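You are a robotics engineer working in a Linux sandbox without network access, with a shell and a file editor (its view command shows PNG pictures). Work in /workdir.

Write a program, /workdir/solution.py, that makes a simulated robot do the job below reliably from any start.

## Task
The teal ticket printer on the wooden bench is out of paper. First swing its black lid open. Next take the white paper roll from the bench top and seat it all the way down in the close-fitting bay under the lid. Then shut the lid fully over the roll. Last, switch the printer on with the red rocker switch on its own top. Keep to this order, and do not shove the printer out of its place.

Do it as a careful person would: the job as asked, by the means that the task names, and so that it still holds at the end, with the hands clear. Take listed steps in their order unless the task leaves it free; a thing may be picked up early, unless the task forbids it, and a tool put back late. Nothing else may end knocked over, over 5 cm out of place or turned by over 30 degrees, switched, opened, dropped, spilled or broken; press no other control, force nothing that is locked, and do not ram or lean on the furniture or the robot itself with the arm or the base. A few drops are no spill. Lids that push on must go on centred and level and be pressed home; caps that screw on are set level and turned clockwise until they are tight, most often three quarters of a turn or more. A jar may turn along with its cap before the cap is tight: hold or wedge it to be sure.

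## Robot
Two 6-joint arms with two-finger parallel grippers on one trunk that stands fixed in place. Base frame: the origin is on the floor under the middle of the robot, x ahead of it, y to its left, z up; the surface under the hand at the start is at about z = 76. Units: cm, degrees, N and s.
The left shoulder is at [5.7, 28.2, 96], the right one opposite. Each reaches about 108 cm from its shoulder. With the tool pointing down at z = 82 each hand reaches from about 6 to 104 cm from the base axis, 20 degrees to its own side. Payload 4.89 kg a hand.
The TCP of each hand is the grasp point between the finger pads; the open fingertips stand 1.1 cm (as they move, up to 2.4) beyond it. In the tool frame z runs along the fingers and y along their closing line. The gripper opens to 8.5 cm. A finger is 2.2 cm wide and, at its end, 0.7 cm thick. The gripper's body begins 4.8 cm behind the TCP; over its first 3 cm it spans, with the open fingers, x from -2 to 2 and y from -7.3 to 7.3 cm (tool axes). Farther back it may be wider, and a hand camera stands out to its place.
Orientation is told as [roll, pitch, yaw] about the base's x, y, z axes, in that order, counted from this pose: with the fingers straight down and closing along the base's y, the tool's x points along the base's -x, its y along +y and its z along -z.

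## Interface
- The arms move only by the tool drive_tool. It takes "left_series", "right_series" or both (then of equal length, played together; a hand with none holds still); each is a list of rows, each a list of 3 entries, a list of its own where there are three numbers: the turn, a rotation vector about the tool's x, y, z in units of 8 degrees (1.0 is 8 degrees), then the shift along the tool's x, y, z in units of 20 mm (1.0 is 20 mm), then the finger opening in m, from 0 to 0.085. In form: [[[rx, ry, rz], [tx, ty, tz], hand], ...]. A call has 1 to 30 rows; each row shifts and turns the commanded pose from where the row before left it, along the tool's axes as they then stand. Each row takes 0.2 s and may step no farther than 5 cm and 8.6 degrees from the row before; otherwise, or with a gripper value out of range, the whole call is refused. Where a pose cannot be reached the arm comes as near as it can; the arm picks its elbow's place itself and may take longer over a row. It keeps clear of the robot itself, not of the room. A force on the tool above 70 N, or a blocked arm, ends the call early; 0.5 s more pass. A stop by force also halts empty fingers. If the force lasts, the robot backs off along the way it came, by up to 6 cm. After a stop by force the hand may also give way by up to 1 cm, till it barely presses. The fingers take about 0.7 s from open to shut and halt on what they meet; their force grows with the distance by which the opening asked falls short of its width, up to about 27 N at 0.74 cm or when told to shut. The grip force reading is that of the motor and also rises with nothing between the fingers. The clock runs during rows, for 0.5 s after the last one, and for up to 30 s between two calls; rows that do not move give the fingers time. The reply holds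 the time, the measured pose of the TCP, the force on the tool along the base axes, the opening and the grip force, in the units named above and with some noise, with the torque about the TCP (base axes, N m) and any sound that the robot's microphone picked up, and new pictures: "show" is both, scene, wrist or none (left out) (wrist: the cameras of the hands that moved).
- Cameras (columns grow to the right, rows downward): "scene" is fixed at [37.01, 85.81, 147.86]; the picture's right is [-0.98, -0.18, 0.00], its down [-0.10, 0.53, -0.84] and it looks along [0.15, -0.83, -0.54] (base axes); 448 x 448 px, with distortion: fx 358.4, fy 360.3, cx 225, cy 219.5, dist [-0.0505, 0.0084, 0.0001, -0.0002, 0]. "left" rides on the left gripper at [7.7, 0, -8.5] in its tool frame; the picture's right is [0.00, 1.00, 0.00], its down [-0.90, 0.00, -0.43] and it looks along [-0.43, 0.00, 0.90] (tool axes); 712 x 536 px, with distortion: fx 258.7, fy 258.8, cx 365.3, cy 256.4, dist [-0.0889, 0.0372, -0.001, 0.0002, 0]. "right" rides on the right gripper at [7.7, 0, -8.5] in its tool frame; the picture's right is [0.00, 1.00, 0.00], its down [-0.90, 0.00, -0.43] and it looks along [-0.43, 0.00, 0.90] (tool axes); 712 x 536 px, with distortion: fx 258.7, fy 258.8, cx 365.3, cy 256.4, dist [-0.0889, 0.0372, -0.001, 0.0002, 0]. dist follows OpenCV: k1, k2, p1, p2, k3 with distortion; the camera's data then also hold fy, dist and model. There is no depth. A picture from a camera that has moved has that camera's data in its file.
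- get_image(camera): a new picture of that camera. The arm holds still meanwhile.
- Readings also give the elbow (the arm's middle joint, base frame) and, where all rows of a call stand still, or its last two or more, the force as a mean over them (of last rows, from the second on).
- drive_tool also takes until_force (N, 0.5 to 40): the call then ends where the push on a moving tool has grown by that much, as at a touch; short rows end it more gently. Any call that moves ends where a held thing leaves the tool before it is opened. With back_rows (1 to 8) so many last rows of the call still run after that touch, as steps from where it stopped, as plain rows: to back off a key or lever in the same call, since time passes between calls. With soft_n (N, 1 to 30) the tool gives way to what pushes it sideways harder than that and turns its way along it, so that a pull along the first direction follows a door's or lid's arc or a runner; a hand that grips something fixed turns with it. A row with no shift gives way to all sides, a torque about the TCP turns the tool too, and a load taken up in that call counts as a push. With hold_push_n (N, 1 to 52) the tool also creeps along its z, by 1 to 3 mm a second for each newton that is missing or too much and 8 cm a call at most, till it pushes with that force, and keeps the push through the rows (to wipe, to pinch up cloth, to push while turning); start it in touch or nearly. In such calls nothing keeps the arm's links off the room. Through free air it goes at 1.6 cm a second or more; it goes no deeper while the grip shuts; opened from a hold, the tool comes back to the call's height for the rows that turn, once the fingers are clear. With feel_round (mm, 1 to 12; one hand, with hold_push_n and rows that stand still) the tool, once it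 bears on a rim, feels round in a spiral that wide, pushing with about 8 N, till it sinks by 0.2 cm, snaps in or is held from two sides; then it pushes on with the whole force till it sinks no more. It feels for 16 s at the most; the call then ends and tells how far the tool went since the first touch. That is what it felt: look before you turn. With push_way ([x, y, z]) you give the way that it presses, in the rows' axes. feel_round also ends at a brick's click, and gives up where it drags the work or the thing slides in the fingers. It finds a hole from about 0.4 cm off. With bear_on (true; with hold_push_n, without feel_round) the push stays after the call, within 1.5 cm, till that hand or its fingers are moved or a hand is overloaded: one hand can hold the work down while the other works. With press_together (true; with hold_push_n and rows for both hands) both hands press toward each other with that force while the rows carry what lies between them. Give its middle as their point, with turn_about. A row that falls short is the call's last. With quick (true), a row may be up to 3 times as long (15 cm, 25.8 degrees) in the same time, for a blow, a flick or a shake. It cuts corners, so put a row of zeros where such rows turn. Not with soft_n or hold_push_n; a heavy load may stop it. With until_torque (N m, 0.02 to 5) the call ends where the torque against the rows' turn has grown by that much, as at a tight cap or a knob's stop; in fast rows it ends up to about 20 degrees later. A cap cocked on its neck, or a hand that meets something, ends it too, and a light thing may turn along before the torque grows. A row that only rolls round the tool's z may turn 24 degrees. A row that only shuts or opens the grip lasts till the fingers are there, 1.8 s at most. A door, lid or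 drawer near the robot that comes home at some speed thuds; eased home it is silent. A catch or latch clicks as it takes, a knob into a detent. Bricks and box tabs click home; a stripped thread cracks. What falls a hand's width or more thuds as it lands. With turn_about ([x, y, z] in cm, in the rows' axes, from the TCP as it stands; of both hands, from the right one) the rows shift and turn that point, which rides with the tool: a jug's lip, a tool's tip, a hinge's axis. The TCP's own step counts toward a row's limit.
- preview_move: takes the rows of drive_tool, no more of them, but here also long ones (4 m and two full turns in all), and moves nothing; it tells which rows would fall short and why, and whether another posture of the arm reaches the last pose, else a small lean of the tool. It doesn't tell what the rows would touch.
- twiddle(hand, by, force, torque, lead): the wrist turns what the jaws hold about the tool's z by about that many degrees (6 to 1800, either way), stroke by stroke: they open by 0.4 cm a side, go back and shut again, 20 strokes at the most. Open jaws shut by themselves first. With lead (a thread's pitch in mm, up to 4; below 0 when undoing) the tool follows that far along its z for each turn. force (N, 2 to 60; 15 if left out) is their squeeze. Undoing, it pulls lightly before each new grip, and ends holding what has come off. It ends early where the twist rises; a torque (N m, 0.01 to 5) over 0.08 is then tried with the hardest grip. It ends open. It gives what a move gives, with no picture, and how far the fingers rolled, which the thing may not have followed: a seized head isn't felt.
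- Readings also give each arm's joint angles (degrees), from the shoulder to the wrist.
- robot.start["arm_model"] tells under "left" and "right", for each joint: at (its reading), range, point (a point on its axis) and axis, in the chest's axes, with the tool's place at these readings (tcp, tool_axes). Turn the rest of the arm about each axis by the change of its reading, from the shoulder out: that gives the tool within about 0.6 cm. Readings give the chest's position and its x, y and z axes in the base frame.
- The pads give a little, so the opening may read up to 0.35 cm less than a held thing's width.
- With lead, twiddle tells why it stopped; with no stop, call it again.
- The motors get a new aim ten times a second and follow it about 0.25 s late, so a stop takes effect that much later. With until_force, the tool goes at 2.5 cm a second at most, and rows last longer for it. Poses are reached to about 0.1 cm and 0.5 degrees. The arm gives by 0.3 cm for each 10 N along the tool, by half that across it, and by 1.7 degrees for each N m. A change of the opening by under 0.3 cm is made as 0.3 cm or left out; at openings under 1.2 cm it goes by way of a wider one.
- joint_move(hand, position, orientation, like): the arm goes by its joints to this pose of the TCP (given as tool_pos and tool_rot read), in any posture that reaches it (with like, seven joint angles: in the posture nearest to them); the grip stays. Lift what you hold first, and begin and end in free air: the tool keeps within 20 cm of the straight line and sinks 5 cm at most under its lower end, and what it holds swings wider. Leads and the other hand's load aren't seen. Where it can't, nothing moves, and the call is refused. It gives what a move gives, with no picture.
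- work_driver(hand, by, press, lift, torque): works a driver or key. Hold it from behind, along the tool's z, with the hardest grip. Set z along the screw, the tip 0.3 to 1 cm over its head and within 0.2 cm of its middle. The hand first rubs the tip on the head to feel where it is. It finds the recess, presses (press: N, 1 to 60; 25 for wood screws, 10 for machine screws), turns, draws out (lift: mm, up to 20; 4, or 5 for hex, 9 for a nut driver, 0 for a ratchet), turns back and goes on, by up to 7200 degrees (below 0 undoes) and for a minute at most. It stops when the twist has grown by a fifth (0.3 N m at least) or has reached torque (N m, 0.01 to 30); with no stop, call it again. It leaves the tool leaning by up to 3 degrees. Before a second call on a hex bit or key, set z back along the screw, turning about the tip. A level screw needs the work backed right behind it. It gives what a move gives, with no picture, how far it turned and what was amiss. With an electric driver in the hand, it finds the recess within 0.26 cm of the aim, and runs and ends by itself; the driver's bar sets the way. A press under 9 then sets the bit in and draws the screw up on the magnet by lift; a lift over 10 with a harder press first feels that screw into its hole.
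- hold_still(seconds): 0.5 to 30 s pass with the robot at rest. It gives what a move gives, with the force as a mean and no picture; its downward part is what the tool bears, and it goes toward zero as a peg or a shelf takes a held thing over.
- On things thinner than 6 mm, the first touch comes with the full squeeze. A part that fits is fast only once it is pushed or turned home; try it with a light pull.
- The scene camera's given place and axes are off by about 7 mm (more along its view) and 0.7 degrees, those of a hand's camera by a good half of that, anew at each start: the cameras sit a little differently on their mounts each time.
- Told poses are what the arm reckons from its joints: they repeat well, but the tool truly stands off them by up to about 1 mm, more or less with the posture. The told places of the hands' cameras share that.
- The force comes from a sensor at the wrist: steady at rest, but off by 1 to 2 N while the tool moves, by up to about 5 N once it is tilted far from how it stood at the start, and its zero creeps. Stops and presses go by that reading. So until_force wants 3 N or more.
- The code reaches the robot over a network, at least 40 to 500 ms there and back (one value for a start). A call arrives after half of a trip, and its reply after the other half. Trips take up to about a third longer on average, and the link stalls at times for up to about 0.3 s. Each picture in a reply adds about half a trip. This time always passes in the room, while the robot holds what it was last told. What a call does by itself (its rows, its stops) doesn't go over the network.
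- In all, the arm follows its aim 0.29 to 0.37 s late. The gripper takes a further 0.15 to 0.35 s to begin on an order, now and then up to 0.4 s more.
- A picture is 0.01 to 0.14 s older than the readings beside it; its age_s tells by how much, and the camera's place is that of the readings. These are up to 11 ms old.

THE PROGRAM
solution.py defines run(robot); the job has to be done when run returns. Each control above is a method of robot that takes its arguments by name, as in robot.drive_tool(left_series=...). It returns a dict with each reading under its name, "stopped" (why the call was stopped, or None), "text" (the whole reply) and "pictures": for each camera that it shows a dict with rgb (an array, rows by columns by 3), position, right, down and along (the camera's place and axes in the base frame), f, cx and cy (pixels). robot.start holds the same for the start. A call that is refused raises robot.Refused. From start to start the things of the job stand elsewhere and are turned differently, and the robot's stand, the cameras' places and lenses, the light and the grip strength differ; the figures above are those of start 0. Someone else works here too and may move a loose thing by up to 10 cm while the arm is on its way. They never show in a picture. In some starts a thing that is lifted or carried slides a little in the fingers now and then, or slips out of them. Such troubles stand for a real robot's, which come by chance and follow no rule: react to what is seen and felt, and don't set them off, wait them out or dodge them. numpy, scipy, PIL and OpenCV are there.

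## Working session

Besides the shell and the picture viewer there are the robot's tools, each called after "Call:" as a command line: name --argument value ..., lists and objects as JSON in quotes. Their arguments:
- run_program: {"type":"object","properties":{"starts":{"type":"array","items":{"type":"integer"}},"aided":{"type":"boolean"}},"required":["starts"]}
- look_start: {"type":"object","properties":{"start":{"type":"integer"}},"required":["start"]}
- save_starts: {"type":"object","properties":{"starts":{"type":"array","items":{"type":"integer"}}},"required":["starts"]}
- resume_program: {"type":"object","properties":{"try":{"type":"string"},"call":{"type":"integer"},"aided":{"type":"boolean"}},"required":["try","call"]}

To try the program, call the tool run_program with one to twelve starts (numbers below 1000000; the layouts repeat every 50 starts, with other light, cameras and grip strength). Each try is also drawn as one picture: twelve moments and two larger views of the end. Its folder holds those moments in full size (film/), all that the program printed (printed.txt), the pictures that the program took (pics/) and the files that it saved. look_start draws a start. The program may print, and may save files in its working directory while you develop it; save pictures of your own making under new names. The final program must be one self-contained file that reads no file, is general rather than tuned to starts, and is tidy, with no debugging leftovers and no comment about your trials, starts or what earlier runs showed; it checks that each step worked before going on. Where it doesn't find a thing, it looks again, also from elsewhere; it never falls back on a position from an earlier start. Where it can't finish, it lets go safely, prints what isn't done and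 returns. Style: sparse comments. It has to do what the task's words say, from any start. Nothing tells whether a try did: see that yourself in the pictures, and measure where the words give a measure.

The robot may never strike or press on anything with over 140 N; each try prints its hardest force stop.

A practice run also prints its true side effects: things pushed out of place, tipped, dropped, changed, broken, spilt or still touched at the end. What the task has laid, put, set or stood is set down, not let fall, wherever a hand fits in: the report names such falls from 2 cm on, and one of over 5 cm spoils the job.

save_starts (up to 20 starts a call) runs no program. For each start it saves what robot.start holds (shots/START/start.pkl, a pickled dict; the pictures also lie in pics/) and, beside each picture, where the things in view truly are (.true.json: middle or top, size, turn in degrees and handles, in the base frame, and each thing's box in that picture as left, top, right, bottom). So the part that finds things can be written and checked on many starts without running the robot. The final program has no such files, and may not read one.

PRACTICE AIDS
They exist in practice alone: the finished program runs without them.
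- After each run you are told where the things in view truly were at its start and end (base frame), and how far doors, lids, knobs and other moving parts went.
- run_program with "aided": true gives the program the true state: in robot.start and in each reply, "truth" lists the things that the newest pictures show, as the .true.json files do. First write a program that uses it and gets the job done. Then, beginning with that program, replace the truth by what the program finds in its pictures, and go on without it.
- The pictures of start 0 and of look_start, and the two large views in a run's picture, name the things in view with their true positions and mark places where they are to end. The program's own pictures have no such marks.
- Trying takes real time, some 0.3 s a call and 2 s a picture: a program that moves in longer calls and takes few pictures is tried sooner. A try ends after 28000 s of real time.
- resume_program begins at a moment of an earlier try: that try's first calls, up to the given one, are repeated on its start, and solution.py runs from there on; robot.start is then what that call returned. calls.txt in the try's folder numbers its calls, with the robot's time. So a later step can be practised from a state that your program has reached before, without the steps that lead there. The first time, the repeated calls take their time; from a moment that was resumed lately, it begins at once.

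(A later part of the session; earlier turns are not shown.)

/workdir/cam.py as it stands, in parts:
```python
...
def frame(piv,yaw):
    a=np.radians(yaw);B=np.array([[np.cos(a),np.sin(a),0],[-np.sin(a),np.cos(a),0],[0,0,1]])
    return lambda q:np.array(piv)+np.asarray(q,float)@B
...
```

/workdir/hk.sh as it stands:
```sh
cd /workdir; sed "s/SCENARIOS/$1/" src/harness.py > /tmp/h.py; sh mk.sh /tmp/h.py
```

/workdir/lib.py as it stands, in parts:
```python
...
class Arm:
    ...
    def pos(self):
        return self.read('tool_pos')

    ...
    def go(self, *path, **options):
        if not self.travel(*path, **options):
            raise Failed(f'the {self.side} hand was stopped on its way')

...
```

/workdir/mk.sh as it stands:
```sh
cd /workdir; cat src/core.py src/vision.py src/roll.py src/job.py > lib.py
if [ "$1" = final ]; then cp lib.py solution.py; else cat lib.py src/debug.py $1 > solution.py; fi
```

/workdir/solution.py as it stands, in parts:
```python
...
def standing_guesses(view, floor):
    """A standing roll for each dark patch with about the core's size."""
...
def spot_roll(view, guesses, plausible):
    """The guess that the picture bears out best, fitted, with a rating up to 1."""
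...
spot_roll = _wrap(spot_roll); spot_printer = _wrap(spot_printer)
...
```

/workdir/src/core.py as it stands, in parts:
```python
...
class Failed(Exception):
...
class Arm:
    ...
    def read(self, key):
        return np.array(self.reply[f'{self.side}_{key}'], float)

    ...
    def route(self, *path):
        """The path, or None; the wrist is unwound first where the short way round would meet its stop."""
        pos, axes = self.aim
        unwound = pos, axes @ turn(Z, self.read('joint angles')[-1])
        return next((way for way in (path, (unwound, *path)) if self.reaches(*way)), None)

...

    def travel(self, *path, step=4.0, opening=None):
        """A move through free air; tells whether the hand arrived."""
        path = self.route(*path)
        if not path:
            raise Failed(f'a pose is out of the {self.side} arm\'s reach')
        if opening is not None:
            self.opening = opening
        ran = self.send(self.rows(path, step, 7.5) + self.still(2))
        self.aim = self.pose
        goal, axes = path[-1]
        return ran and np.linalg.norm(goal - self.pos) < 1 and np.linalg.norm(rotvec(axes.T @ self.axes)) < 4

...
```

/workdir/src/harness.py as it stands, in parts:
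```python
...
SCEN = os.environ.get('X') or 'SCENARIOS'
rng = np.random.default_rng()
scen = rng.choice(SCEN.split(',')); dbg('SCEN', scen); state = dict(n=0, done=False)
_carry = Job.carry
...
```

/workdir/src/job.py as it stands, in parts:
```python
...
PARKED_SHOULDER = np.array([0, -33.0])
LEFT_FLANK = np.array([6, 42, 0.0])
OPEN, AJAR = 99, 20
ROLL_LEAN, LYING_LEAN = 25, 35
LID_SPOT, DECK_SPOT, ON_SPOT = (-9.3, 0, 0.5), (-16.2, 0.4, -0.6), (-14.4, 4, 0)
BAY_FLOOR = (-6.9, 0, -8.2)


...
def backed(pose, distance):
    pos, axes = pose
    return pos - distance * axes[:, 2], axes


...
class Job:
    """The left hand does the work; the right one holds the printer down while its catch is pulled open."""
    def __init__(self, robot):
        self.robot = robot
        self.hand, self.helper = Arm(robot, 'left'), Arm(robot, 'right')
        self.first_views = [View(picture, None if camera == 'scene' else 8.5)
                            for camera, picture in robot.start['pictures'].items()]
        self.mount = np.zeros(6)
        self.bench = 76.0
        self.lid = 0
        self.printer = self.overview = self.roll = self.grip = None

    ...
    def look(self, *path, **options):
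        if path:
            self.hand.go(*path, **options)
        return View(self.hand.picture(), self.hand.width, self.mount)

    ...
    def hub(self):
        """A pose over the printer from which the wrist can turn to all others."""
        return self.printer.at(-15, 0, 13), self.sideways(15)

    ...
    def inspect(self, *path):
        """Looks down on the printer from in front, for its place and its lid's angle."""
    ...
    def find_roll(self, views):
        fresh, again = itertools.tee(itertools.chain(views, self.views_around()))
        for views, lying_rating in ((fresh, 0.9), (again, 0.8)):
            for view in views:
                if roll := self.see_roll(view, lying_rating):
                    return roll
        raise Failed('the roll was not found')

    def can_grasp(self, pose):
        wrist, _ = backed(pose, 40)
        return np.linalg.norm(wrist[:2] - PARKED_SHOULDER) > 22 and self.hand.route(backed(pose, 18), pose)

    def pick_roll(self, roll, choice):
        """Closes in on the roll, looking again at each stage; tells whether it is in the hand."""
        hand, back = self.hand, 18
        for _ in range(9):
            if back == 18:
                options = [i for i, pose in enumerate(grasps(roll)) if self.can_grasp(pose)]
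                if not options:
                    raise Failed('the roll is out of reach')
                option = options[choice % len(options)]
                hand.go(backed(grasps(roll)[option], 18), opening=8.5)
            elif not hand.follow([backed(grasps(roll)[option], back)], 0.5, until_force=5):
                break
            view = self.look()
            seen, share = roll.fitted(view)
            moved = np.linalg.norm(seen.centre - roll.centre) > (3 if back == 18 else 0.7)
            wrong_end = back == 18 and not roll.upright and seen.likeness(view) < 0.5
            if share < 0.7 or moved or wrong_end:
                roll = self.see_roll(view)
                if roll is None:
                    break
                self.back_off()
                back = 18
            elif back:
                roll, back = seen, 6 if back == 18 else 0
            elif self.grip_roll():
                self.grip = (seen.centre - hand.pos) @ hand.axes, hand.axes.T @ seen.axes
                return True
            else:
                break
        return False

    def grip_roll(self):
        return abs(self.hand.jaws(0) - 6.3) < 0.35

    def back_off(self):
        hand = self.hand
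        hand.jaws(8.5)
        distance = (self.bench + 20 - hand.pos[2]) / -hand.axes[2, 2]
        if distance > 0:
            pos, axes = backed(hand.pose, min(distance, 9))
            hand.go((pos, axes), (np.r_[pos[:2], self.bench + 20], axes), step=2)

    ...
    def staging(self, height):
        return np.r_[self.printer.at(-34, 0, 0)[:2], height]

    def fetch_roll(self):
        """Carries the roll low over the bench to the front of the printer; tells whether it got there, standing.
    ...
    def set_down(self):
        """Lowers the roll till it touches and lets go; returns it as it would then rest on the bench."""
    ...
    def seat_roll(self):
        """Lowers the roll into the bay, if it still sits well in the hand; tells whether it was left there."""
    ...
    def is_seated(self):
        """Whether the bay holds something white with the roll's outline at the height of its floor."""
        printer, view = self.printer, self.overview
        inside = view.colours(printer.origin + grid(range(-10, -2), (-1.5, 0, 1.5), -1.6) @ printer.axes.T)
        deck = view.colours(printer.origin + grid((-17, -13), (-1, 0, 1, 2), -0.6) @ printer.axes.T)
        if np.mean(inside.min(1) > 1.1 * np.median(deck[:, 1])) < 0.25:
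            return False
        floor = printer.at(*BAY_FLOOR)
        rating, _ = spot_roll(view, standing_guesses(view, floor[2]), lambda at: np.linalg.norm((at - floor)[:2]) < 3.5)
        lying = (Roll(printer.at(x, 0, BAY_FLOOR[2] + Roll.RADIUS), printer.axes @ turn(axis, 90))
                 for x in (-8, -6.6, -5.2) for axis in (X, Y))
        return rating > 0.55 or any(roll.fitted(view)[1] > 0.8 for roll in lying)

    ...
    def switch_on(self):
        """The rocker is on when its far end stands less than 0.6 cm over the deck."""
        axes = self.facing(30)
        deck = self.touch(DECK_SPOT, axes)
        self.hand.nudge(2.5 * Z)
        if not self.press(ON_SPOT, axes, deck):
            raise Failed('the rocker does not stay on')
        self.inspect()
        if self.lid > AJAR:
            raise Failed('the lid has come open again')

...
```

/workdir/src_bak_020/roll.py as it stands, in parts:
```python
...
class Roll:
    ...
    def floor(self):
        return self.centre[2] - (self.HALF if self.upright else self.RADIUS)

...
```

```bash
cd /workdir && cp -r src src_bak_024 && python - <<'E'
s=open('src/core.py').read()
s='''"""Loads the ticket printer: opens its lid, seats the paper roll, shuts the lid and switches it on.

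Lengths are in cm and angles in degrees. A pose is (position, axes), both in the base frame.
"""
'''+s
s=s.replace('''    def travel(self, *path, step=4.0, opening=None):
        """A move through free air; tells whether the hand arrived."""
        path = self.route(*path)
        if not path:
            raise Failed(f'a pose is out of the {self.side} arm\\'s reach')''','''    def travel(self, *path, step=4.0, opening=None):
        """A move through free air; tells whether the hand arrived."""
        path = self.route(*path)
        if not path:
            raise Failed(f"a pose is out of the {self.side} arm's reach")''')
open('src/core.py','w').write(s)
s=open('src/job.py').read()
s=s.replace('''LEFT_FLANK = np.array([6, 42, 0.0])
OPEN, AJAR = 99, 20
ROLL_LEAN, LYING_LEAN = 25, 35
LID_SPOT, DECK_SPOT, ON_SPOT = (-9.3, 0, 0.5), (-16.2, 0.4, -0.6), (-14.4, 4, 0)
BAY_FLOOR = (-6.9, 0, -8.2)
''','''LEFT_ARM_AXIS = np.array([6, 42, 0.0])
OPEN, AJAR = 99, 20
ROLL_LEAN, LYING_LEAN = 25, 35
FAR, NEAR = 18, 6

# In the printer's frame
LID_SPOT, DECK_SPOT, ON_SPOT = (-9.3, 0, 0.5), (-16.2, 0.4, -0.6), (-14.4, 4, 0)
BAY_FLOOR = (-6.9, 0, -8.2)
''').replace('LEFT_FLANK','LEFT_ARM_AXIS')
s=s.replace("self.printer = self.overview = self.roll = self.grip = None","self.printer = self.overview = self.grip = None")
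a=s.index('    def can_grasp'); b=s.index('    def grip_roll')
t=s[a:b].replace('backed(pose, 18)','backed(pose, FAR)').replace('self.hand, 18','self.hand, FAR').replace('== 18','== FAR').replace('[option], 18)','[option], FAR)').replace('back = 18','back = FAR').replace('seen, 6 if','seen, NEAR if')
t=t.replace('''    def can_grasp(self, pose):
''','''    def can_grasp(self, pose):
        """Whether the hand gets there with its wrist clear of the other arm."""
''')
s=s[:a]+t+s[b:]
s=s.replace('''        rating, _ = spot_roll(view, standing_guesses(view, floor[2]), lambda at: np.linalg.norm((at - floor)[:2]) < 3.5)
''','''        rating, _ = spot_roll(view, standing_guesses(view, floor[2]),
                              lambda point: np.linalg.norm((point - floor)[:2]) < 3.5)
''')
s=s.replace('''        """The rocker is on when its far end stands less than 0.6 cm over the deck."""''','''        """The rocker is on when its far end stays down, lower than it stands at the middle of its throw."""''')
open('src/job.py','w').write(s)
E
sh mk.sh final; awk 'length>120{print FILENAME": "FNR}' solution.py; python -m pyflakes solution.py 2>&1 | head; wc -l solution.py; sed -n '/def see_roll/,/def switch_on/p' solution.py
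```

```text
python3.13: No module named pyflakes
956 solution.py
    def see_roll(self, view, lying_rating=0.9):
        """The roll standing or lying on the bench or standing on the printer, or None."""
        def on_printer(point):
            x, y, _ = self.printer.local(point)
            return -18 < x < 0 and abs(y) < 7

        def on_bench(point):
            return 5 < point[0] < 115 and abs(point[1]) < 80 and not on_printer(point)

        for floor, plausible in ((self.bench, on_bench), (self.printer.at(*DECK_SPOT)[2], on_printer)):
            rating, roll = spot_roll(view, standing_guesses(view, floor), plausible)
            if rating > 0.55:
                return roll
        if view.jaws is None:  # from the far scene camera, flat white things pass for a lying roll
            return None
        rating, roll = spot_roll(view, lying_guesses(view, self.bench), on_bench)
        return roll if rating > lying_rating else None

    def find_roll(self, views):
        fresh, again = itertools.tee(itertools.chain(views, self.views_around()))
        for views, lying_rating in ((fresh, 0.9), (again, 0.8)):
            for view in views:
                if roll := self.see_roll(view, lying_rating):
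                    return roll
        raise Failed('the roll was not found')

    def can_grasp(self, pose):
        """Whether the hand gets there with its wrist clear of the other arm."""
        wrist, _ = backed(pose, 40)
        return np.linalg.norm(wrist[:2] - PARKED_SHOULDER) > 22 and self.hand.route(backed(pose, FAR), pose)

    def pick_roll(self, roll, choice):
        """Closes in on the roll, looking again at each stage; tells whether it is in the hand."""
        hand, back = self.hand, FAR
        for _ in range(9):
            if back == FAR:
                options = [i for i, pose in enumerate(grasps(roll)) if self.can_grasp(pose)]
                if not options:
                    raise Failed('the roll is out of reach')
                option = options[choice % len(options)]
                hand.go(backed(grasps(roll)[option], FAR), opening=8.5)
            elif not hand.follow([backed(grasps(roll)[option], back)], 0.5, until_force=5):
                break
            view = self.look()
            seen, share = roll.fitted(view)
            moved = np.linalg.norm(seen.centre - roll.centre) > (3 if back == FAR else 0.7)
            wrong_end = back == FAR and not roll.upright and seen.likeness(view) < 0.5
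            if share < 0.7 or moved or wrong_end:
                roll = self.see_roll(view)
                if roll is None:
                    break
                self.back_off()
                back = FAR
            elif back:
                roll, back = seen, NEAR if back == FAR else 0
            elif self.grip_roll():
                self.grip = (seen.centre - hand.pos) @ hand.axes, hand.axes.T @ seen.axes
                return True
            else:
                break
        return False

    def grip_roll(self):
        return abs(self.hand.jaws(0) - 6.3) < 0.35

    def back_off(self):
        hand = self.hand
        hand.jaws(8.5)
        distance = (self.bench + 20 - hand.pos[2]) / -hand.axes[2, 2]
        if distance > 0:
            pos, axes = backed(hand.pose, min(distance, 9))
            hand.go((pos, axes), (np.r_[pos[:2], self.bench + 20], axes), step=2)

    def held_roll(self, view):
        """The roll as seen in the hand, or None, and how far it has slid."""
        hand, (offset, axes) = self.hand, self.grip
        gripped = hand.pos + hand.axes @ offset
        guesses = [Roll(gripped - slide * Z, hand.axes @ axes) for slide in (0, 0.7, 1.4, 2.1)]
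        roll, share = max((guess.fitted(view, held=True) for guess in guesses), key=lambda fit: fit[1])
        return roll if share > 0.6 else None, gripped[2] - roll.centre[2]

    def carry(self, *path, step):
        return self.hand.travel(*path, step=step) and self.hand.width > 5.5

    def staging(self, height):
        return np.r_[self.printer.at(-34, 0, 0)[:2], height]

    def fetch_roll(self):
        """Carries the roll low over the bench to the front of the printer; tells whether it got there, standing.

        One that was lying is stood up there, or, if held by its bottom, laid so that its top can be taken next.
        """
        hand, top = self.hand, self.grip[1][:, 2]
        standing, across = (hand.axes @ top)[2] > 0.7, self.printer.yaw + 60
        lean = np.degrees(np.arccos(-hand.axes[2, 2]))
        lifted = hand.pos + (3.5 if standing else 4.5) * Z
        path = [(self.staging(lifted[2]), self.sideways(lean) if standing else tool(across, lean))]
        if not standing and top[2] < 0:
            path.append((path[0][0], tool(across, lean - 90)))
        return self.carry((lifted, hand.axes), step=1) and self.carry(*path, step=2.5) and standing

    def set_down(self):
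        """Lowers the roll till it touches and lets go; returns it as it would then rest on the bench."""
        hand, (offset, axes) = self.hand, self.grip
        hand.feel(hand.pos - 25 * Z, 5, 0.4)
        self.grip = None
        hand.jaws(6.9)
        roll = Roll(hand.pos + hand.axes @ offset, hand.axes @ axes)
        roll.centre[2] = self.bench + (Roll.HALF if roll.upright else Roll.RADIUS)
        return roll

    def seat_roll(self):
        """Lowers the roll into the bay, if it still sits well in the hand; tells whether it was left there."""
        hand, printer, axes = self.hand, self.printer, self.sideways(ROLL_LEAN)
        roll, slide = self.held_roll(self.look())
        if roll is None or slide > 1 or np.linalg.norm(rotvec(axes.T @ hand.axes)) > 3:
            return False
        over = printer.at(-6.9, 0.3, 8.5)
        if not self.carry((printer.at(-27, 0.3, 8.5), axes), (over, axes), step=2):
            return False
        view = self.look()
        printer.track(view, self.lid)
        roll, _ = self.held_roll(view)
        if roll is None:
            return False
        seat = printer.at(*BAY_FLOOR) + Roll.HALF * Z + hand.pos - roll.centre
        if not self.carry((np.r_[seat[:2], over[2]], axes), step=1):
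            return False
        hand.feel(seat - Z, 6, 0.4)
        down = hand.pos[2] < seat[2] + 1.5
        if down:
            self.grip = None
            hand.jaws(6.9)
        hand.feel(np.r_[hand.pos[:2], over[2]], 8, 0.5)
        return down

    def is_seated(self):
        """Whether the bay holds something white with the roll's outline at the height of its floor."""
        printer, view = self.printer, self.overview
        inside = view.colours(printer.origin + grid(range(-10, -2), (-1.5, 0, 1.5), -1.6) @ printer.axes.T)
        deck = view.colours(printer.origin + grid((-17, -13), (-1, 0, 1, 2), -0.6) @ printer.axes.T)
        if np.mean(inside.min(1) > 1.1 * np.median(deck[:, 1])) < 0.25:
            return False
        floor = printer.at(*BAY_FLOOR)
        rating, _ = spot_roll(view, standing_guesses(view, floor[2]),
                              lambda point: np.linalg.norm((point - floor)[:2]) < 3.5)
        lying = (Roll(printer.at(x, 0, BAY_FLOOR[2] + Roll.RADIUS), printer.axes @ turn(axis, 90))
                 for x in (-8, -6.6, -5.2) for axis in (X, Y))
        return rating > 0.55 or any(roll.fitted(view)[1] > 0.8 for roll in lying)

    def load_roll(self):
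        hand, views, roll, misses = self.hand, self.first_views, None, 0
        for _ in range(8):
            hand.go(self.hub())
            picked, roll = self.pick_roll(roll or self.find_roll(views), misses), None
            if not picked:
                misses += 1
            elif not (self.fetch_roll() and self.seat_roll()) and self.grip_roll():
                hand.go((self.staging(hand.pos[2]), hand.axes), step=2)
                roll = self.set_down()
            self.grip = None
            self.back_off()
            if roll is None:
                views = [self.look()]
                self.inspect(self.hub())
                if self.is_seated():
                    return
                views.append(self.overview)
        raise Failed('the roll could not be seated')

    # The switch

    def switch_on(self):
```

```bash
cd /workdir && python - <<'E'
s=open('src/job.py').read()
s=s.replace("stays down, lower than it stands at the middle of its throw.","stands less than 0.6 cm over the deck.")
a=s.index('    def load_roll'); b=s.index('    # The switch')
s=s[:a]+'''    def put_aside(self):
        """Sets the roll down in front of the printer for a new grip; returns it, or None if the hand has lost it."""
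        if self.grip_roll():
            self.carry((self.staging(self.hand.pos[2]), self.hand.axes), step=2)
        return self.set_down() if self.hand.width > 5.5 else None

    def load_roll(self):
        views, roll, misses = self.first_views, None, 0
        for _ in range(8):
            self.hand.go(self.hub())
            if self.pick_roll(roll or self.find_roll(views), misses):
                roll, misses = None if self.fetch_roll() and self.seat_roll() else self.put_aside(), 0
            else:
                roll, misses = None, misses + 1
            self.grip = None
            self.back_off()
            if roll is None:
                views = [self.look()]
                self.inspect(self.hub())
                if self.is_seated():
                    return
                views.append(self.overview)
        raise Failed('the roll could not be seated')

'''+s[b:]
s=s.replace('''                roll, misses = None if self.fetch_roll() and self.seat_roll() else self.put_aside(), 0
''','''                placed = self.fetch_roll() and self.seat_roll()
                roll, misses = None if placed else self.put_aside(), 0
''')
s=s.replace('''    def carry(self, *path, step):
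        return self.hand.travel(*path, step=step) and self.hand.width > 5.5
''','''    def holds_roll(self):
        return self.hand.width > 5.5

    def carry(self, *path, step):
        return self.hand.travel(*path, step=step) and self.holds_roll()
''')
s=s.replace("return self.set_down() if self.hand.width > 5.5 else None","return self.set_down() if self.grip_roll() else None")
s=s.replace('''    def holds_roll(self):
        return self.hand.width > 5.5

    def carry(self, *path, step):
        return self.hand.travel(*path, step=step) and self.holds_roll()
''','''    def carry(self, *path, step):
        return self.hand.travel(*path, step=step) and self.hand.width > 5.5
''')
s=s.replace('''        if self.grip_roll():
            self.carry((self.staging(self.hand.pos[2]), self.hand.axes), step=2)
        return''','''        if not self.grip_roll():
            return None
        self.carry((self.staging(self.hand.pos[2]), self.hand.axes), step=2)
        return''')
open('src/job.py','w').write(s)
open('src/harness.py','a').write('''
if scen == 'lean':
    _pick = Job.pick_roll
    def pick_roll(s, roll, choice):
        if not state['done']: state['done'] = True; choice = 3
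        return _pick(s, roll, choice)
    Job.pick_roll = pick_roll
''')
s=open('src/harness.py').read()
s=s.replace("scen = rng.choice(SCEN.split(','));","scen = rng.choice(SCEN.split(','));")
open('src/harness.py','w').write(s)
E
sh hk.sh drop1,drop2,drop2,lean; python -c "import solution"; rm -f dbg.txt
```

```text
(no output)
```

Call:
run_program --starts '[112,113,114,115,116,117,134]' --aided true

```text
start 112: the program ran to its end; ended at 453 s after 292 calls; force stops 0; side effects: none; picture: runs/025_start112/film.png
truly, at the start (base frame, cm): printer lid middle [88.8, 14.6, 85.4], turned to -0.0 degrees (shut 0.0, open 100.0); ticket roll middle [27.4, -5.8, 79.4], turned -116.0 degrees; printer switch middle [79.0, 16.1, 85.0], turned to 9.0 degrees (shut 9.0, open -9.0)
truly, at the end (base frame, cm): printer lid middle [95.7, 16.6, 91.5], turned to 98.5 degrees (shut 0.0, open 100.0); ticket roll middle [61.7, 6.9, 79.4], turned -51.0 degrees; printer switch middle [79.1, 16.1, 85.0], turned to 9.0 degrees (shut 9.0, open -9.0); print key middle [80.9, 9.4, 84.9], slid to -0.0 (shut 0.0, open 0.2); ticket printer middle [84.7, 13.5, 80.4], turned -75.0 degrees; ink pad middle [65.0, -13.0, 76.8], turned -90.0 degrees; turntable switch middle [76.9, -13.0, 78.8], turned to 9.0 degrees (shut 9.0, open -9.0); data cable middle [90.4, 32.3, 76.5]
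truly, parts that move: printer lid turns from 0 (shut) to 100 (open) degrees: -0 at the start, -0 to 98.7 on the way, 98.5 at the end; printer switch turns from 9 (shut) to -9 (open) degrees: 9 at the start, 9 to 9 on the way, 9 at the end; print key slides from 0 (shut) to 2 (open) mm: -0 at the start, -0 to -0 on the way, -0 at the end; turntable switch turns from 9 (shut) to -9 (open) degrees: 9 at the start, 9 to 9 on the way, 9 at the end; turntable plate turns from 0 (shut) to 360 (open) degrees: -0 at the start, -0 to -0 on the way, -0 at the end; price checker switch turns from 9 (shut) to -9 (open) degrees: 9 at the start, 9 to 9 on the way, 9 at the end; left cupboard door turns from 0 (shut) to 100 (open) degrees: 0 at the start, 0 to 0 on the way, 0 at the end
Stopped: the roll could not be seated. Not done: seat the roll, shut the lid, switch the printer on.

start 113: the program ran to its end; ended at 238 s after 164 calls; force stops 0; side effects: none; picture: runs/025_start113/film.png
truly, at the start (base frame, cm): printer lid middle [88.8, 9.6, 85.4], turned to -0.0 degrees (shut 0.0, open 100.0); ticket roll middle [34.3, -41.6, 79.4], turned -36.0 degrees; printer switch middle [79.0, 11.1, 85.0], turned to 9.0 degrees (shut 9.0, open -9.0); print key middle [80.9, 4.3, 84.9], slid to -0.0 (shut 0.0, open 0.2); stock card middle [52.5, -25.0, 76.0], turned -87.0 degrees; ink pad middle [65.0, -18.0, 76.8], turned -90.0 degrees; rubber stamp middle [67.0, -29.5, 79.9], turned 0.0 degrees
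truly, at the end (base frame, cm): printer lid middle [88.8, 9.7, 85.4], turned to -0.0 degrees (shut 0.0, open 100.0); ticket roll middle [88.1, 9.3, 80.6], turned -54.0 degrees; printer switch middle [79.1, 11.1, 85.0], turned to -9.0 degrees (shut 9.0, open -9.0); print key middle [81.0, 4.4, 84.9], slid to -0.0 (shut 0.0, open 0.2); ticket printer middle [84.7, 8.5, 80.4], turned -75.0 degrees; ticket printer plug middle [108.8, 8.5, 90.0], turned -90.0 degrees; ticket printer cord middle [102.5, 8.0, 80.8]; data cable middle [90.4, 27.3, 76.5]; turntable switch middle [76.9, -18.0, 78.8], turned to 9.0 degrees (shut 9.0, open -9.0); turntable plate middle [90.0, -18.0, 80.0], turned to -0.0 degrees (shut 0.0, open 360.0); display turntable middle [87.5, -18.0, 77.7], turned -90.0 degrees; ink pad middle [65.0, -18.0, 76.8], turned -90.0 degrees; price checker plug middle [108.8, 36.0, 90.0], turned -90.0 degrees; price checker switch middle [99.2, 40.5, 80.7], turned to 9.0 degrees (shut 9.0, open -9.0)
truly, parts that move: printer lid turns from 0 (shut) to 100 (open) degrees: -0 at the start, -0 to 99.3 on the way, -0 at the end; printer switch turns from 9 (shut) to -9 (open) degrees: 9 at the start, -9 to 9 on the way, -9 at the end; print key slides from 0 (shut) to 2 (open) mm: -0 at the start, -0 to -0 on the way, -0 at the end; turntable switch turns from 9 (shut) to -9 (open) degrees: 9 at the start, 9 to 9 on the way, 9 at the end; turntable plate turns from 0 (shut) to 360 (open) degrees: -0 at the start, -0 to -0 on the way, -0 at the end; price checker switch turns from 9 (shut) to -9 (open) degrees: 9 at the start, 9 to 9 on the way, 9 at the end
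The roll is seated, the lid shut and the printer on.

start 114: the program ran to its end; ended at 202 s after 139 calls; force stops 0; side effects: none; picture: runs/025_start114/film.png
truly, at the start (base frame, cm): printer lid middle [88.8, 14.6, 85.4], turned to -0.0 degrees (shut 0.0, open 100.0); ticket roll middle [37.1, -15.0, 79.4], turned 60.0 degrees; printer switch middle [79.0, 16.1, 85.0], turned to 9.0 degrees (shut 9.0, open -9.0); stock card middle [52.5, -20.0, 76.0], turned -87.0 degrees; rubber stamp middle [67.0, -24.5, 79.9], turned 0.0 degrees; ink pad middle [65.0, -13.0, 76.8], turned -90.0 degrees; price checker middle [88.5, 54.8, 99.5], turned -90.0 degrees; turntable switch middle [76.9, -13.0, 78.8], turned to 9.0 degrees (shut 9.0, open -9.0)
truly, at the end (base frame, cm): printer lid middle [88.8, 14.7, 85.4], turned to -0.0 degrees (shut 0.0, open 100.0); ticket roll middle [88.5, 14.1, 80.4], turned 107.0 degrees; printer switch middle [79.1, 16.2, 85.0], turned to -9.0 degrees (shut 9.0, open -9.0); print key middle [81.0, 9.4, 84.9], slid to -0.0 (shut 0.0, open 0.2); ticket printer middle [84.7, 13.6, 80.4], turned -74.0 degrees; ticket printer plug middle [108.8, 13.5, 90.0], turned -90.0 degrees; ticket printer cord middle [102.5, 13.1, 80.8]; data cable middle [90.4, 32.4, 76.5]; turntable switch middle [76.9, -13.0, 78.8], turned to 9.0 degrees (shut 9.0, open -9.0); turntable plate middle [90.0, -13.0, 80.0], turned to -0.0 degrees (shut 0.0, open 360.0); display turntable middle [87.5, -13.0, 77.7], turned -90.0 degrees; ink pad middle [65.0, -13.0, 76.8], turned -90.0 degrees; price checker plug middle [108.8, 41.0, 90.0], turned -90.0 degrees; price checker switch middle [99.2, 45.5, 80.7], turned to 9.0 degrees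 (shut 9.0, open -9.0)
truly, parts that move: printer lid turns from 0 (shut) to 100 (open) degrees: -0 at the start, -0 to 99.1 on the way, -0 at the end; printer switch turns from 9 (shut) to -9 (open) degrees: 9 at the start, -9 to 9 on the way, -9 at the end; turntable switch turns from 9 (shut) to -9 (open) degrees: 9 at the start, 9 to 9 on the way, 9 at the end; print key slides from 0 (shut) to 2 (open) mm: -0 at the start, -0 to -0 on the way, -0 at the end; turntable plate turns from 0 (shut) to 360 (open) degrees: -0 at the start, -0 to -0 on the way, -0 at the end; price checker switch turns from 9 (shut) to -9 (open) degrees: 9 at the start, 9 to 9 on the way, 9 at the end
The roll is seated, the lid shut and the printer on.

start 115: the program ran to its end; ended at 224 s after 162 calls; force stops 0; side effects: none; picture: runs/025_start115/film.png
truly, at the start (base frame, cm): printer lid middle [93.8, 9.6, 85.4], turned to -0.0 degrees (shut 0.0, open 100.0); ticket roll middle [41.4, -35.5, 79.4], turned 45.0 degrees; printer switch middle [84.0, 11.1, 85.0], turned to 9.0 degrees (shut 9.0, open -9.0); stock card middle [57.5, -25.0, 76.0], turned -87.0 degrees; rubber stamp middle [72.0, -29.5, 79.9], turned 0.0 degrees; ink pad middle [70.0, -18.0, 76.8], turned -90.0 degrees; turntable switch middle [81.9, -18.0, 78.8], turned to 9.0 degrees (shut 9.0, open -9.0); small glitter penguin middle [39.1, -55.0, 88.6], turned -90.0 degrees
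truly, at the end (base frame, cm): printer lid middle [93.8, 9.6, 85.4], turned to -0.0 degrees (shut 0.0, open 100.0); ticket roll middle [93.1, 9.3, 80.6], turned -16.0 degrees; printer switch middle [84.1, 11.1, 85.0], turned to -9.0 degrees (shut 9.0, open -9.0); print key middle [85.9, 4.4, 84.9], slid to -0.0 (shut 0.0, open 0.2); ticket printer middle [89.7, 8.5, 80.4], turned -75.0 degrees; ticket printer plug middle [113.8, 8.5, 90.0], turned -90.0 degrees; ticket printer cord middle [107.4, 8.0, 80.8]; data cable middle [95.4, 27.3, 76.5]; turntable switch middle [81.9, -18.0, 78.8], turned to 9.0 degrees (shut 9.0, open -9.0); turntable plate middle [95.0, -18.0, 80.0], turned to -0.0 degrees (shut 0.0, open 360.0); display turntable middle [92.5, -18.0, 77.7], turned -90.0 degrees; ink pad middle [70.0, -18.0, 76.8], turned -90.0 degrees; price checker plug middle [113.8, 36.0, 90.0], turned -90.0 degrees; price checker switch middle [104.2, 40.5, 80.7], turned to 9.0 degrees (shut 9.0, open -9.0)
truly, parts that move: printer lid turns from 0 (shut) to 100 (open) degrees: -0 at the start, -0 to 99.6 on the way, -0 at the end; printer switch turns from 9 (shut) to -9 (open) degrees: 9 at the start, -9 to 9 on the way, -9 at the end; turntable switch turns from 9 (shut) to -9 (open) degrees: 9 at the start, 9 to 9 on the way, 9 at the end; print key slides from 0 (shut) to 2 (open) mm: -0 at the start, -0 to 1.5 on the way, -0 at the end; turntable plate turns from 0 (shut) to 360 (open) degrees: -0 at the start, -0 to -0 on the way, -0 at the end; price checker switch turns from 9 (shut) to -9 (open) degrees: 9 at the start, 9 to 9 on the way, 9 at the end
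The roll is seated, the lid shut and the printer on.

start 116: the program ran to its end; ended at 276 s after 167 calls; force stops 0; side effects: none; picture: runs/025_start116/film.png
truly, at the start (base frame, cm): printer lid middle [93.8, 14.6, 85.4], turned to -0.0 degrees (shut 0.0, open 100.0); ticket roll middle [42.9, -18.0, 79.4], turned -166.0 degrees; printer switch middle [84.0, 16.1, 85.0], turned to 9.0 degrees (shut 9.0, open -9.0); stock card middle [57.5, -20.0, 76.0], turned -87.0 degrees; rubber stamp middle [72.0, -24.5, 79.9], turned 0.0 degrees; ink pad middle [70.0, -13.0, 76.8], turned -90.0 degrees; small glitter penguin middle [39.1, -50.0, 88.6], turned -90.0 degrees
truly, at the end (base frame, cm): printer lid middle [93.8, 14.6, 85.4], turned to -0.0 degrees (shut 0.0, open 100.0); ticket roll middle [93.1, 14.5, 80.6], turned 137.0 degrees; printer switch middle [84.1, 16.1, 85.0], turned to -9.0 degrees (shut 9.0, open -9.0); print key middle [86.0, 9.4, 84.9], slid to -0.0 (shut 0.0, open 0.2); ticket printer middle [89.7, 13.5, 80.4], turned -75.0 degrees; ticket printer plug middle [113.8, 13.5, 90.0], turned -90.0 degrees; ticket printer cord middle [107.5, 13.0, 80.8]; data cable middle [95.4, 32.3, 76.5]; turntable switch middle [81.9, -13.0, 78.8], turned to 9.0 degrees (shut 9.0, open -9.0); turntable plate middle [95.0, -13.0, 80.0], turned to -0.0 degrees (shut 0.0, open 360.0); display turntable middle [92.5, -13.0, 77.7], turned -90.0 degrees; ink pad middle [70.0, -13.0, 76.8], turned -90.0 degrees; price checker plug middle [113.8, 41.0, 90.0], turned -90.0 degrees; price checker switch middle [104.2, 45.5, 80.7], turned to 9.0 degrees (shut 9.0, open -9.0)
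truly, parts that move: printer lid turns from 0 (shut) to 100 (open) degrees: -0 at the start, -0 to 99.7 on the way, -0 at the end; printer switch turns from 9 (shut) to -9 (open) degrees: 9 at the start, -9 to 9 on the way, -9 at the end; print key slides from 0 (shut) to 2 (open) mm: -0 at the start, -0 to -0 on the way, -0 at the end; turntable switch turns from 9 (shut) to -9 (open) degrees: 9 at the start, 9 to 9 on the way, 9 at the end; turntable plate turns from 0 (shut) to 360 (open) degrees: -0 at the start, -0 to -0 on the way, -0 at the end; price checker switch turns from 9 (shut) to -9 (open) degrees: 9 at the start, 9 to 9 on the way, 9 at the end
The roll is seated, the lid shut and the printer on.

start 117: the program ran to its end; ended at 264 s after 168 calls; force stops 0; side effects: none; picture: runs/025_start117/film.png
truly, at the start (base frame, cm): printer lid middle [88.8, 19.6, 85.4], turned to -0.0 degrees (shut 0.0, open 100.0); ticket roll middle [29.0, -1.9, 79.4], turned -165.0 degrees; printer switch middle [79.0, 21.1, 85.0], turned to 9.0 degrees (shut 9.0, open -9.0); stock card middle [52.5, -15.0, 76.0], turned -87.0 degrees; rubber stamp middle [67.0, -19.5, 79.9], turned 0.0 degrees; ink pad middle [65.0, -8.0, 76.8], turned -90.0 degrees; turntable switch middle [76.9, -8.0, 78.8], turned to 9.0 degrees (shut 9.0, open -9.0)
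truly, at the end (base frame, cm): printer lid middle [88.8, 19.7, 85.4], turned to -0.0 degrees (shut 0.0, open 100.0); ticket roll middle [88.2, 19.3, 80.6], turned 139.0 degrees; printer switch middle [79.1, 21.1, 85.0], turned to -9.0 degrees (shut 9.0, open -9.0); print key middle [81.0, 14.4, 84.9], slid to -0.0 (shut 0.0, open 0.2); ticket printer middle [84.7, 18.5, 80.4], turned -74.0 degrees; ticket printer plug middle [108.8, 18.5, 90.0], turned -90.0 degrees; ticket printer cord middle [102.5, 18.1, 80.8]; data cable middle [90.4, 37.3, 76.5]; turntable switch middle [76.9, -8.0, 78.8], turned to 9.0 degrees (shut 9.0, open -9.0); turntable plate middle [90.0, -8.0, 80.0], turned to -0.0 degrees (shut 0.0, open 360.0); display turntable middle [87.5, -8.0, 77.7], turned -90.0 degrees; ink pad middle [65.0, -8.0, 76.8], turned -90.0 degrees; price checker plug middle [108.8, 46.0, 90.0], turned -90.0 degrees; price checker switch middle [99.2, 50.5, 80.7], turned to 9.0 degrees (shut 9.0, open -9.0)
truly, parts that move: printer lid turns from 0 (shut) to 100 (open) degrees: -0 at the start, -0 to 99.7 on the way, -0 at the end; printer switch turns from 9 (shut) to -9 (open) degrees: 9 at the start, -9 to 9 on the way, -9 at the end; turntable switch turns from 9 (shut) to -9 (open) degrees: 9 at the start, 9 to 9 on the way, 9 at the end; print key slides from 0 (shut) to 2 (open) mm: -0 at the start, -0 to -0 on the way, -0 at the end; turntable plate turns from 0 (shut) to 360 (open) degrees: -0 at the start, -0 to -0 on the way, -0 at the end; price checker switch turns from 9 (shut) to -9 (open) degrees: 9 at the start, 9 to 9 on the way, 9 at the end; left cupboard door turns from 0 (shut) to 100 (open) degrees: 0 at the start, 0 to 0 on the way, 0 at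 the end
The roll is seated, the lid shut and the printer on.

start 134: the program ran to its end; ended at 264 s after 160 calls; force stops 0; side effects: none; picture: runs/025_start134/film.png
truly, at the start (base frame, cm): printer lid middle [88.8, 19.6, 85.4], turned to -0.0 degrees (shut 0.0, open 100.0); ticket roll middle [25.0, -6.6, 79.4], turned 160.0 degrees; printer switch middle [79.0, 21.1, 85.0], turned to 9.0 degrees (shut 9.0, open -9.0); stock card middle [52.5, -15.0, 76.0], turned -87.0 degrees; ink pad middle [65.0, -8.0, 76.8], turned -90.0 degrees; rubber stamp middle [67.0, -19.5, 79.9], turned 0.0 degrees
truly, at the end (base frame, cm): printer lid middle [88.8, 19.7, 85.4], turned to -0.0 degrees (shut 0.0, open 100.0); ticket roll middle [88.1, 19.3, 80.6], turned 75.0 degrees; printer switch middle [79.1, 21.1, 85.0], turned to -9.0 degrees (shut 9.0, open -9.0); print key middle [81.0, 14.4, 84.9], slid to -0.0 (shut 0.0, open 0.2); ticket printer middle [84.7, 18.6, 80.4], turned -74.0 degrees; ticket printer plug middle [108.8, 18.5, 90.0], turned -90.0 degrees; ticket printer cord middle [102.5, 18.1, 80.8]; data cable middle [90.4, 37.4, 76.5]; turntable switch middle [76.9, -8.0, 78.8], turned to 9.0 degrees (shut 9.0, open -9.0); turntable plate middle [90.0, -8.0, 80.0], turned to -0.0 degrees (shut 0.0, open 360.0); display turntable middle [87.5, -8.0, 77.7], turned -90.0 degrees; ink pad middle [65.0, -8.0, 76.8], turned -90.0 degrees; price checker plug middle [108.8, 46.0, 90.0], turned -90.0 degrees; price checker switch middle [99.2, 50.5, 80.7], turned to 9.0 degrees (shut 9.0, open -9.0)
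truly, parts that move: printer lid turns from 0 (shut) to 100 (open) degrees: -0 at the start, -0 to 99.4 on the way, -0 at the end; printer switch turns from 9 (shut) to -9 (open) degrees: 9 at the start, -9 to 9 on the way, -9 at the end; print key slides from 0 (shut) to 2 (open) mm: -0 at the start, -0 to -0 on the way, -0 at the end; turntable switch turns from 9 (shut) to -9 (open) degrees: 9 at the start, 9 to 9 on the way, 9 at the end; turntable plate turns from 0 (shut) to 360 (open) degrees: -0 at the start, -0 to -0 on the way, -0 at the end; price checker switch turns from 9 (shut) to -9 (open) degrees: 9 at the start, 9 to 9 on the way, 9 at the end; left cupboard door turns from 0 (shut) to 100 (open) degrees: 0 at the start, 0 to 0 on the way, 0 at the end
The roll is seated, the lid shut and the printer on.
```

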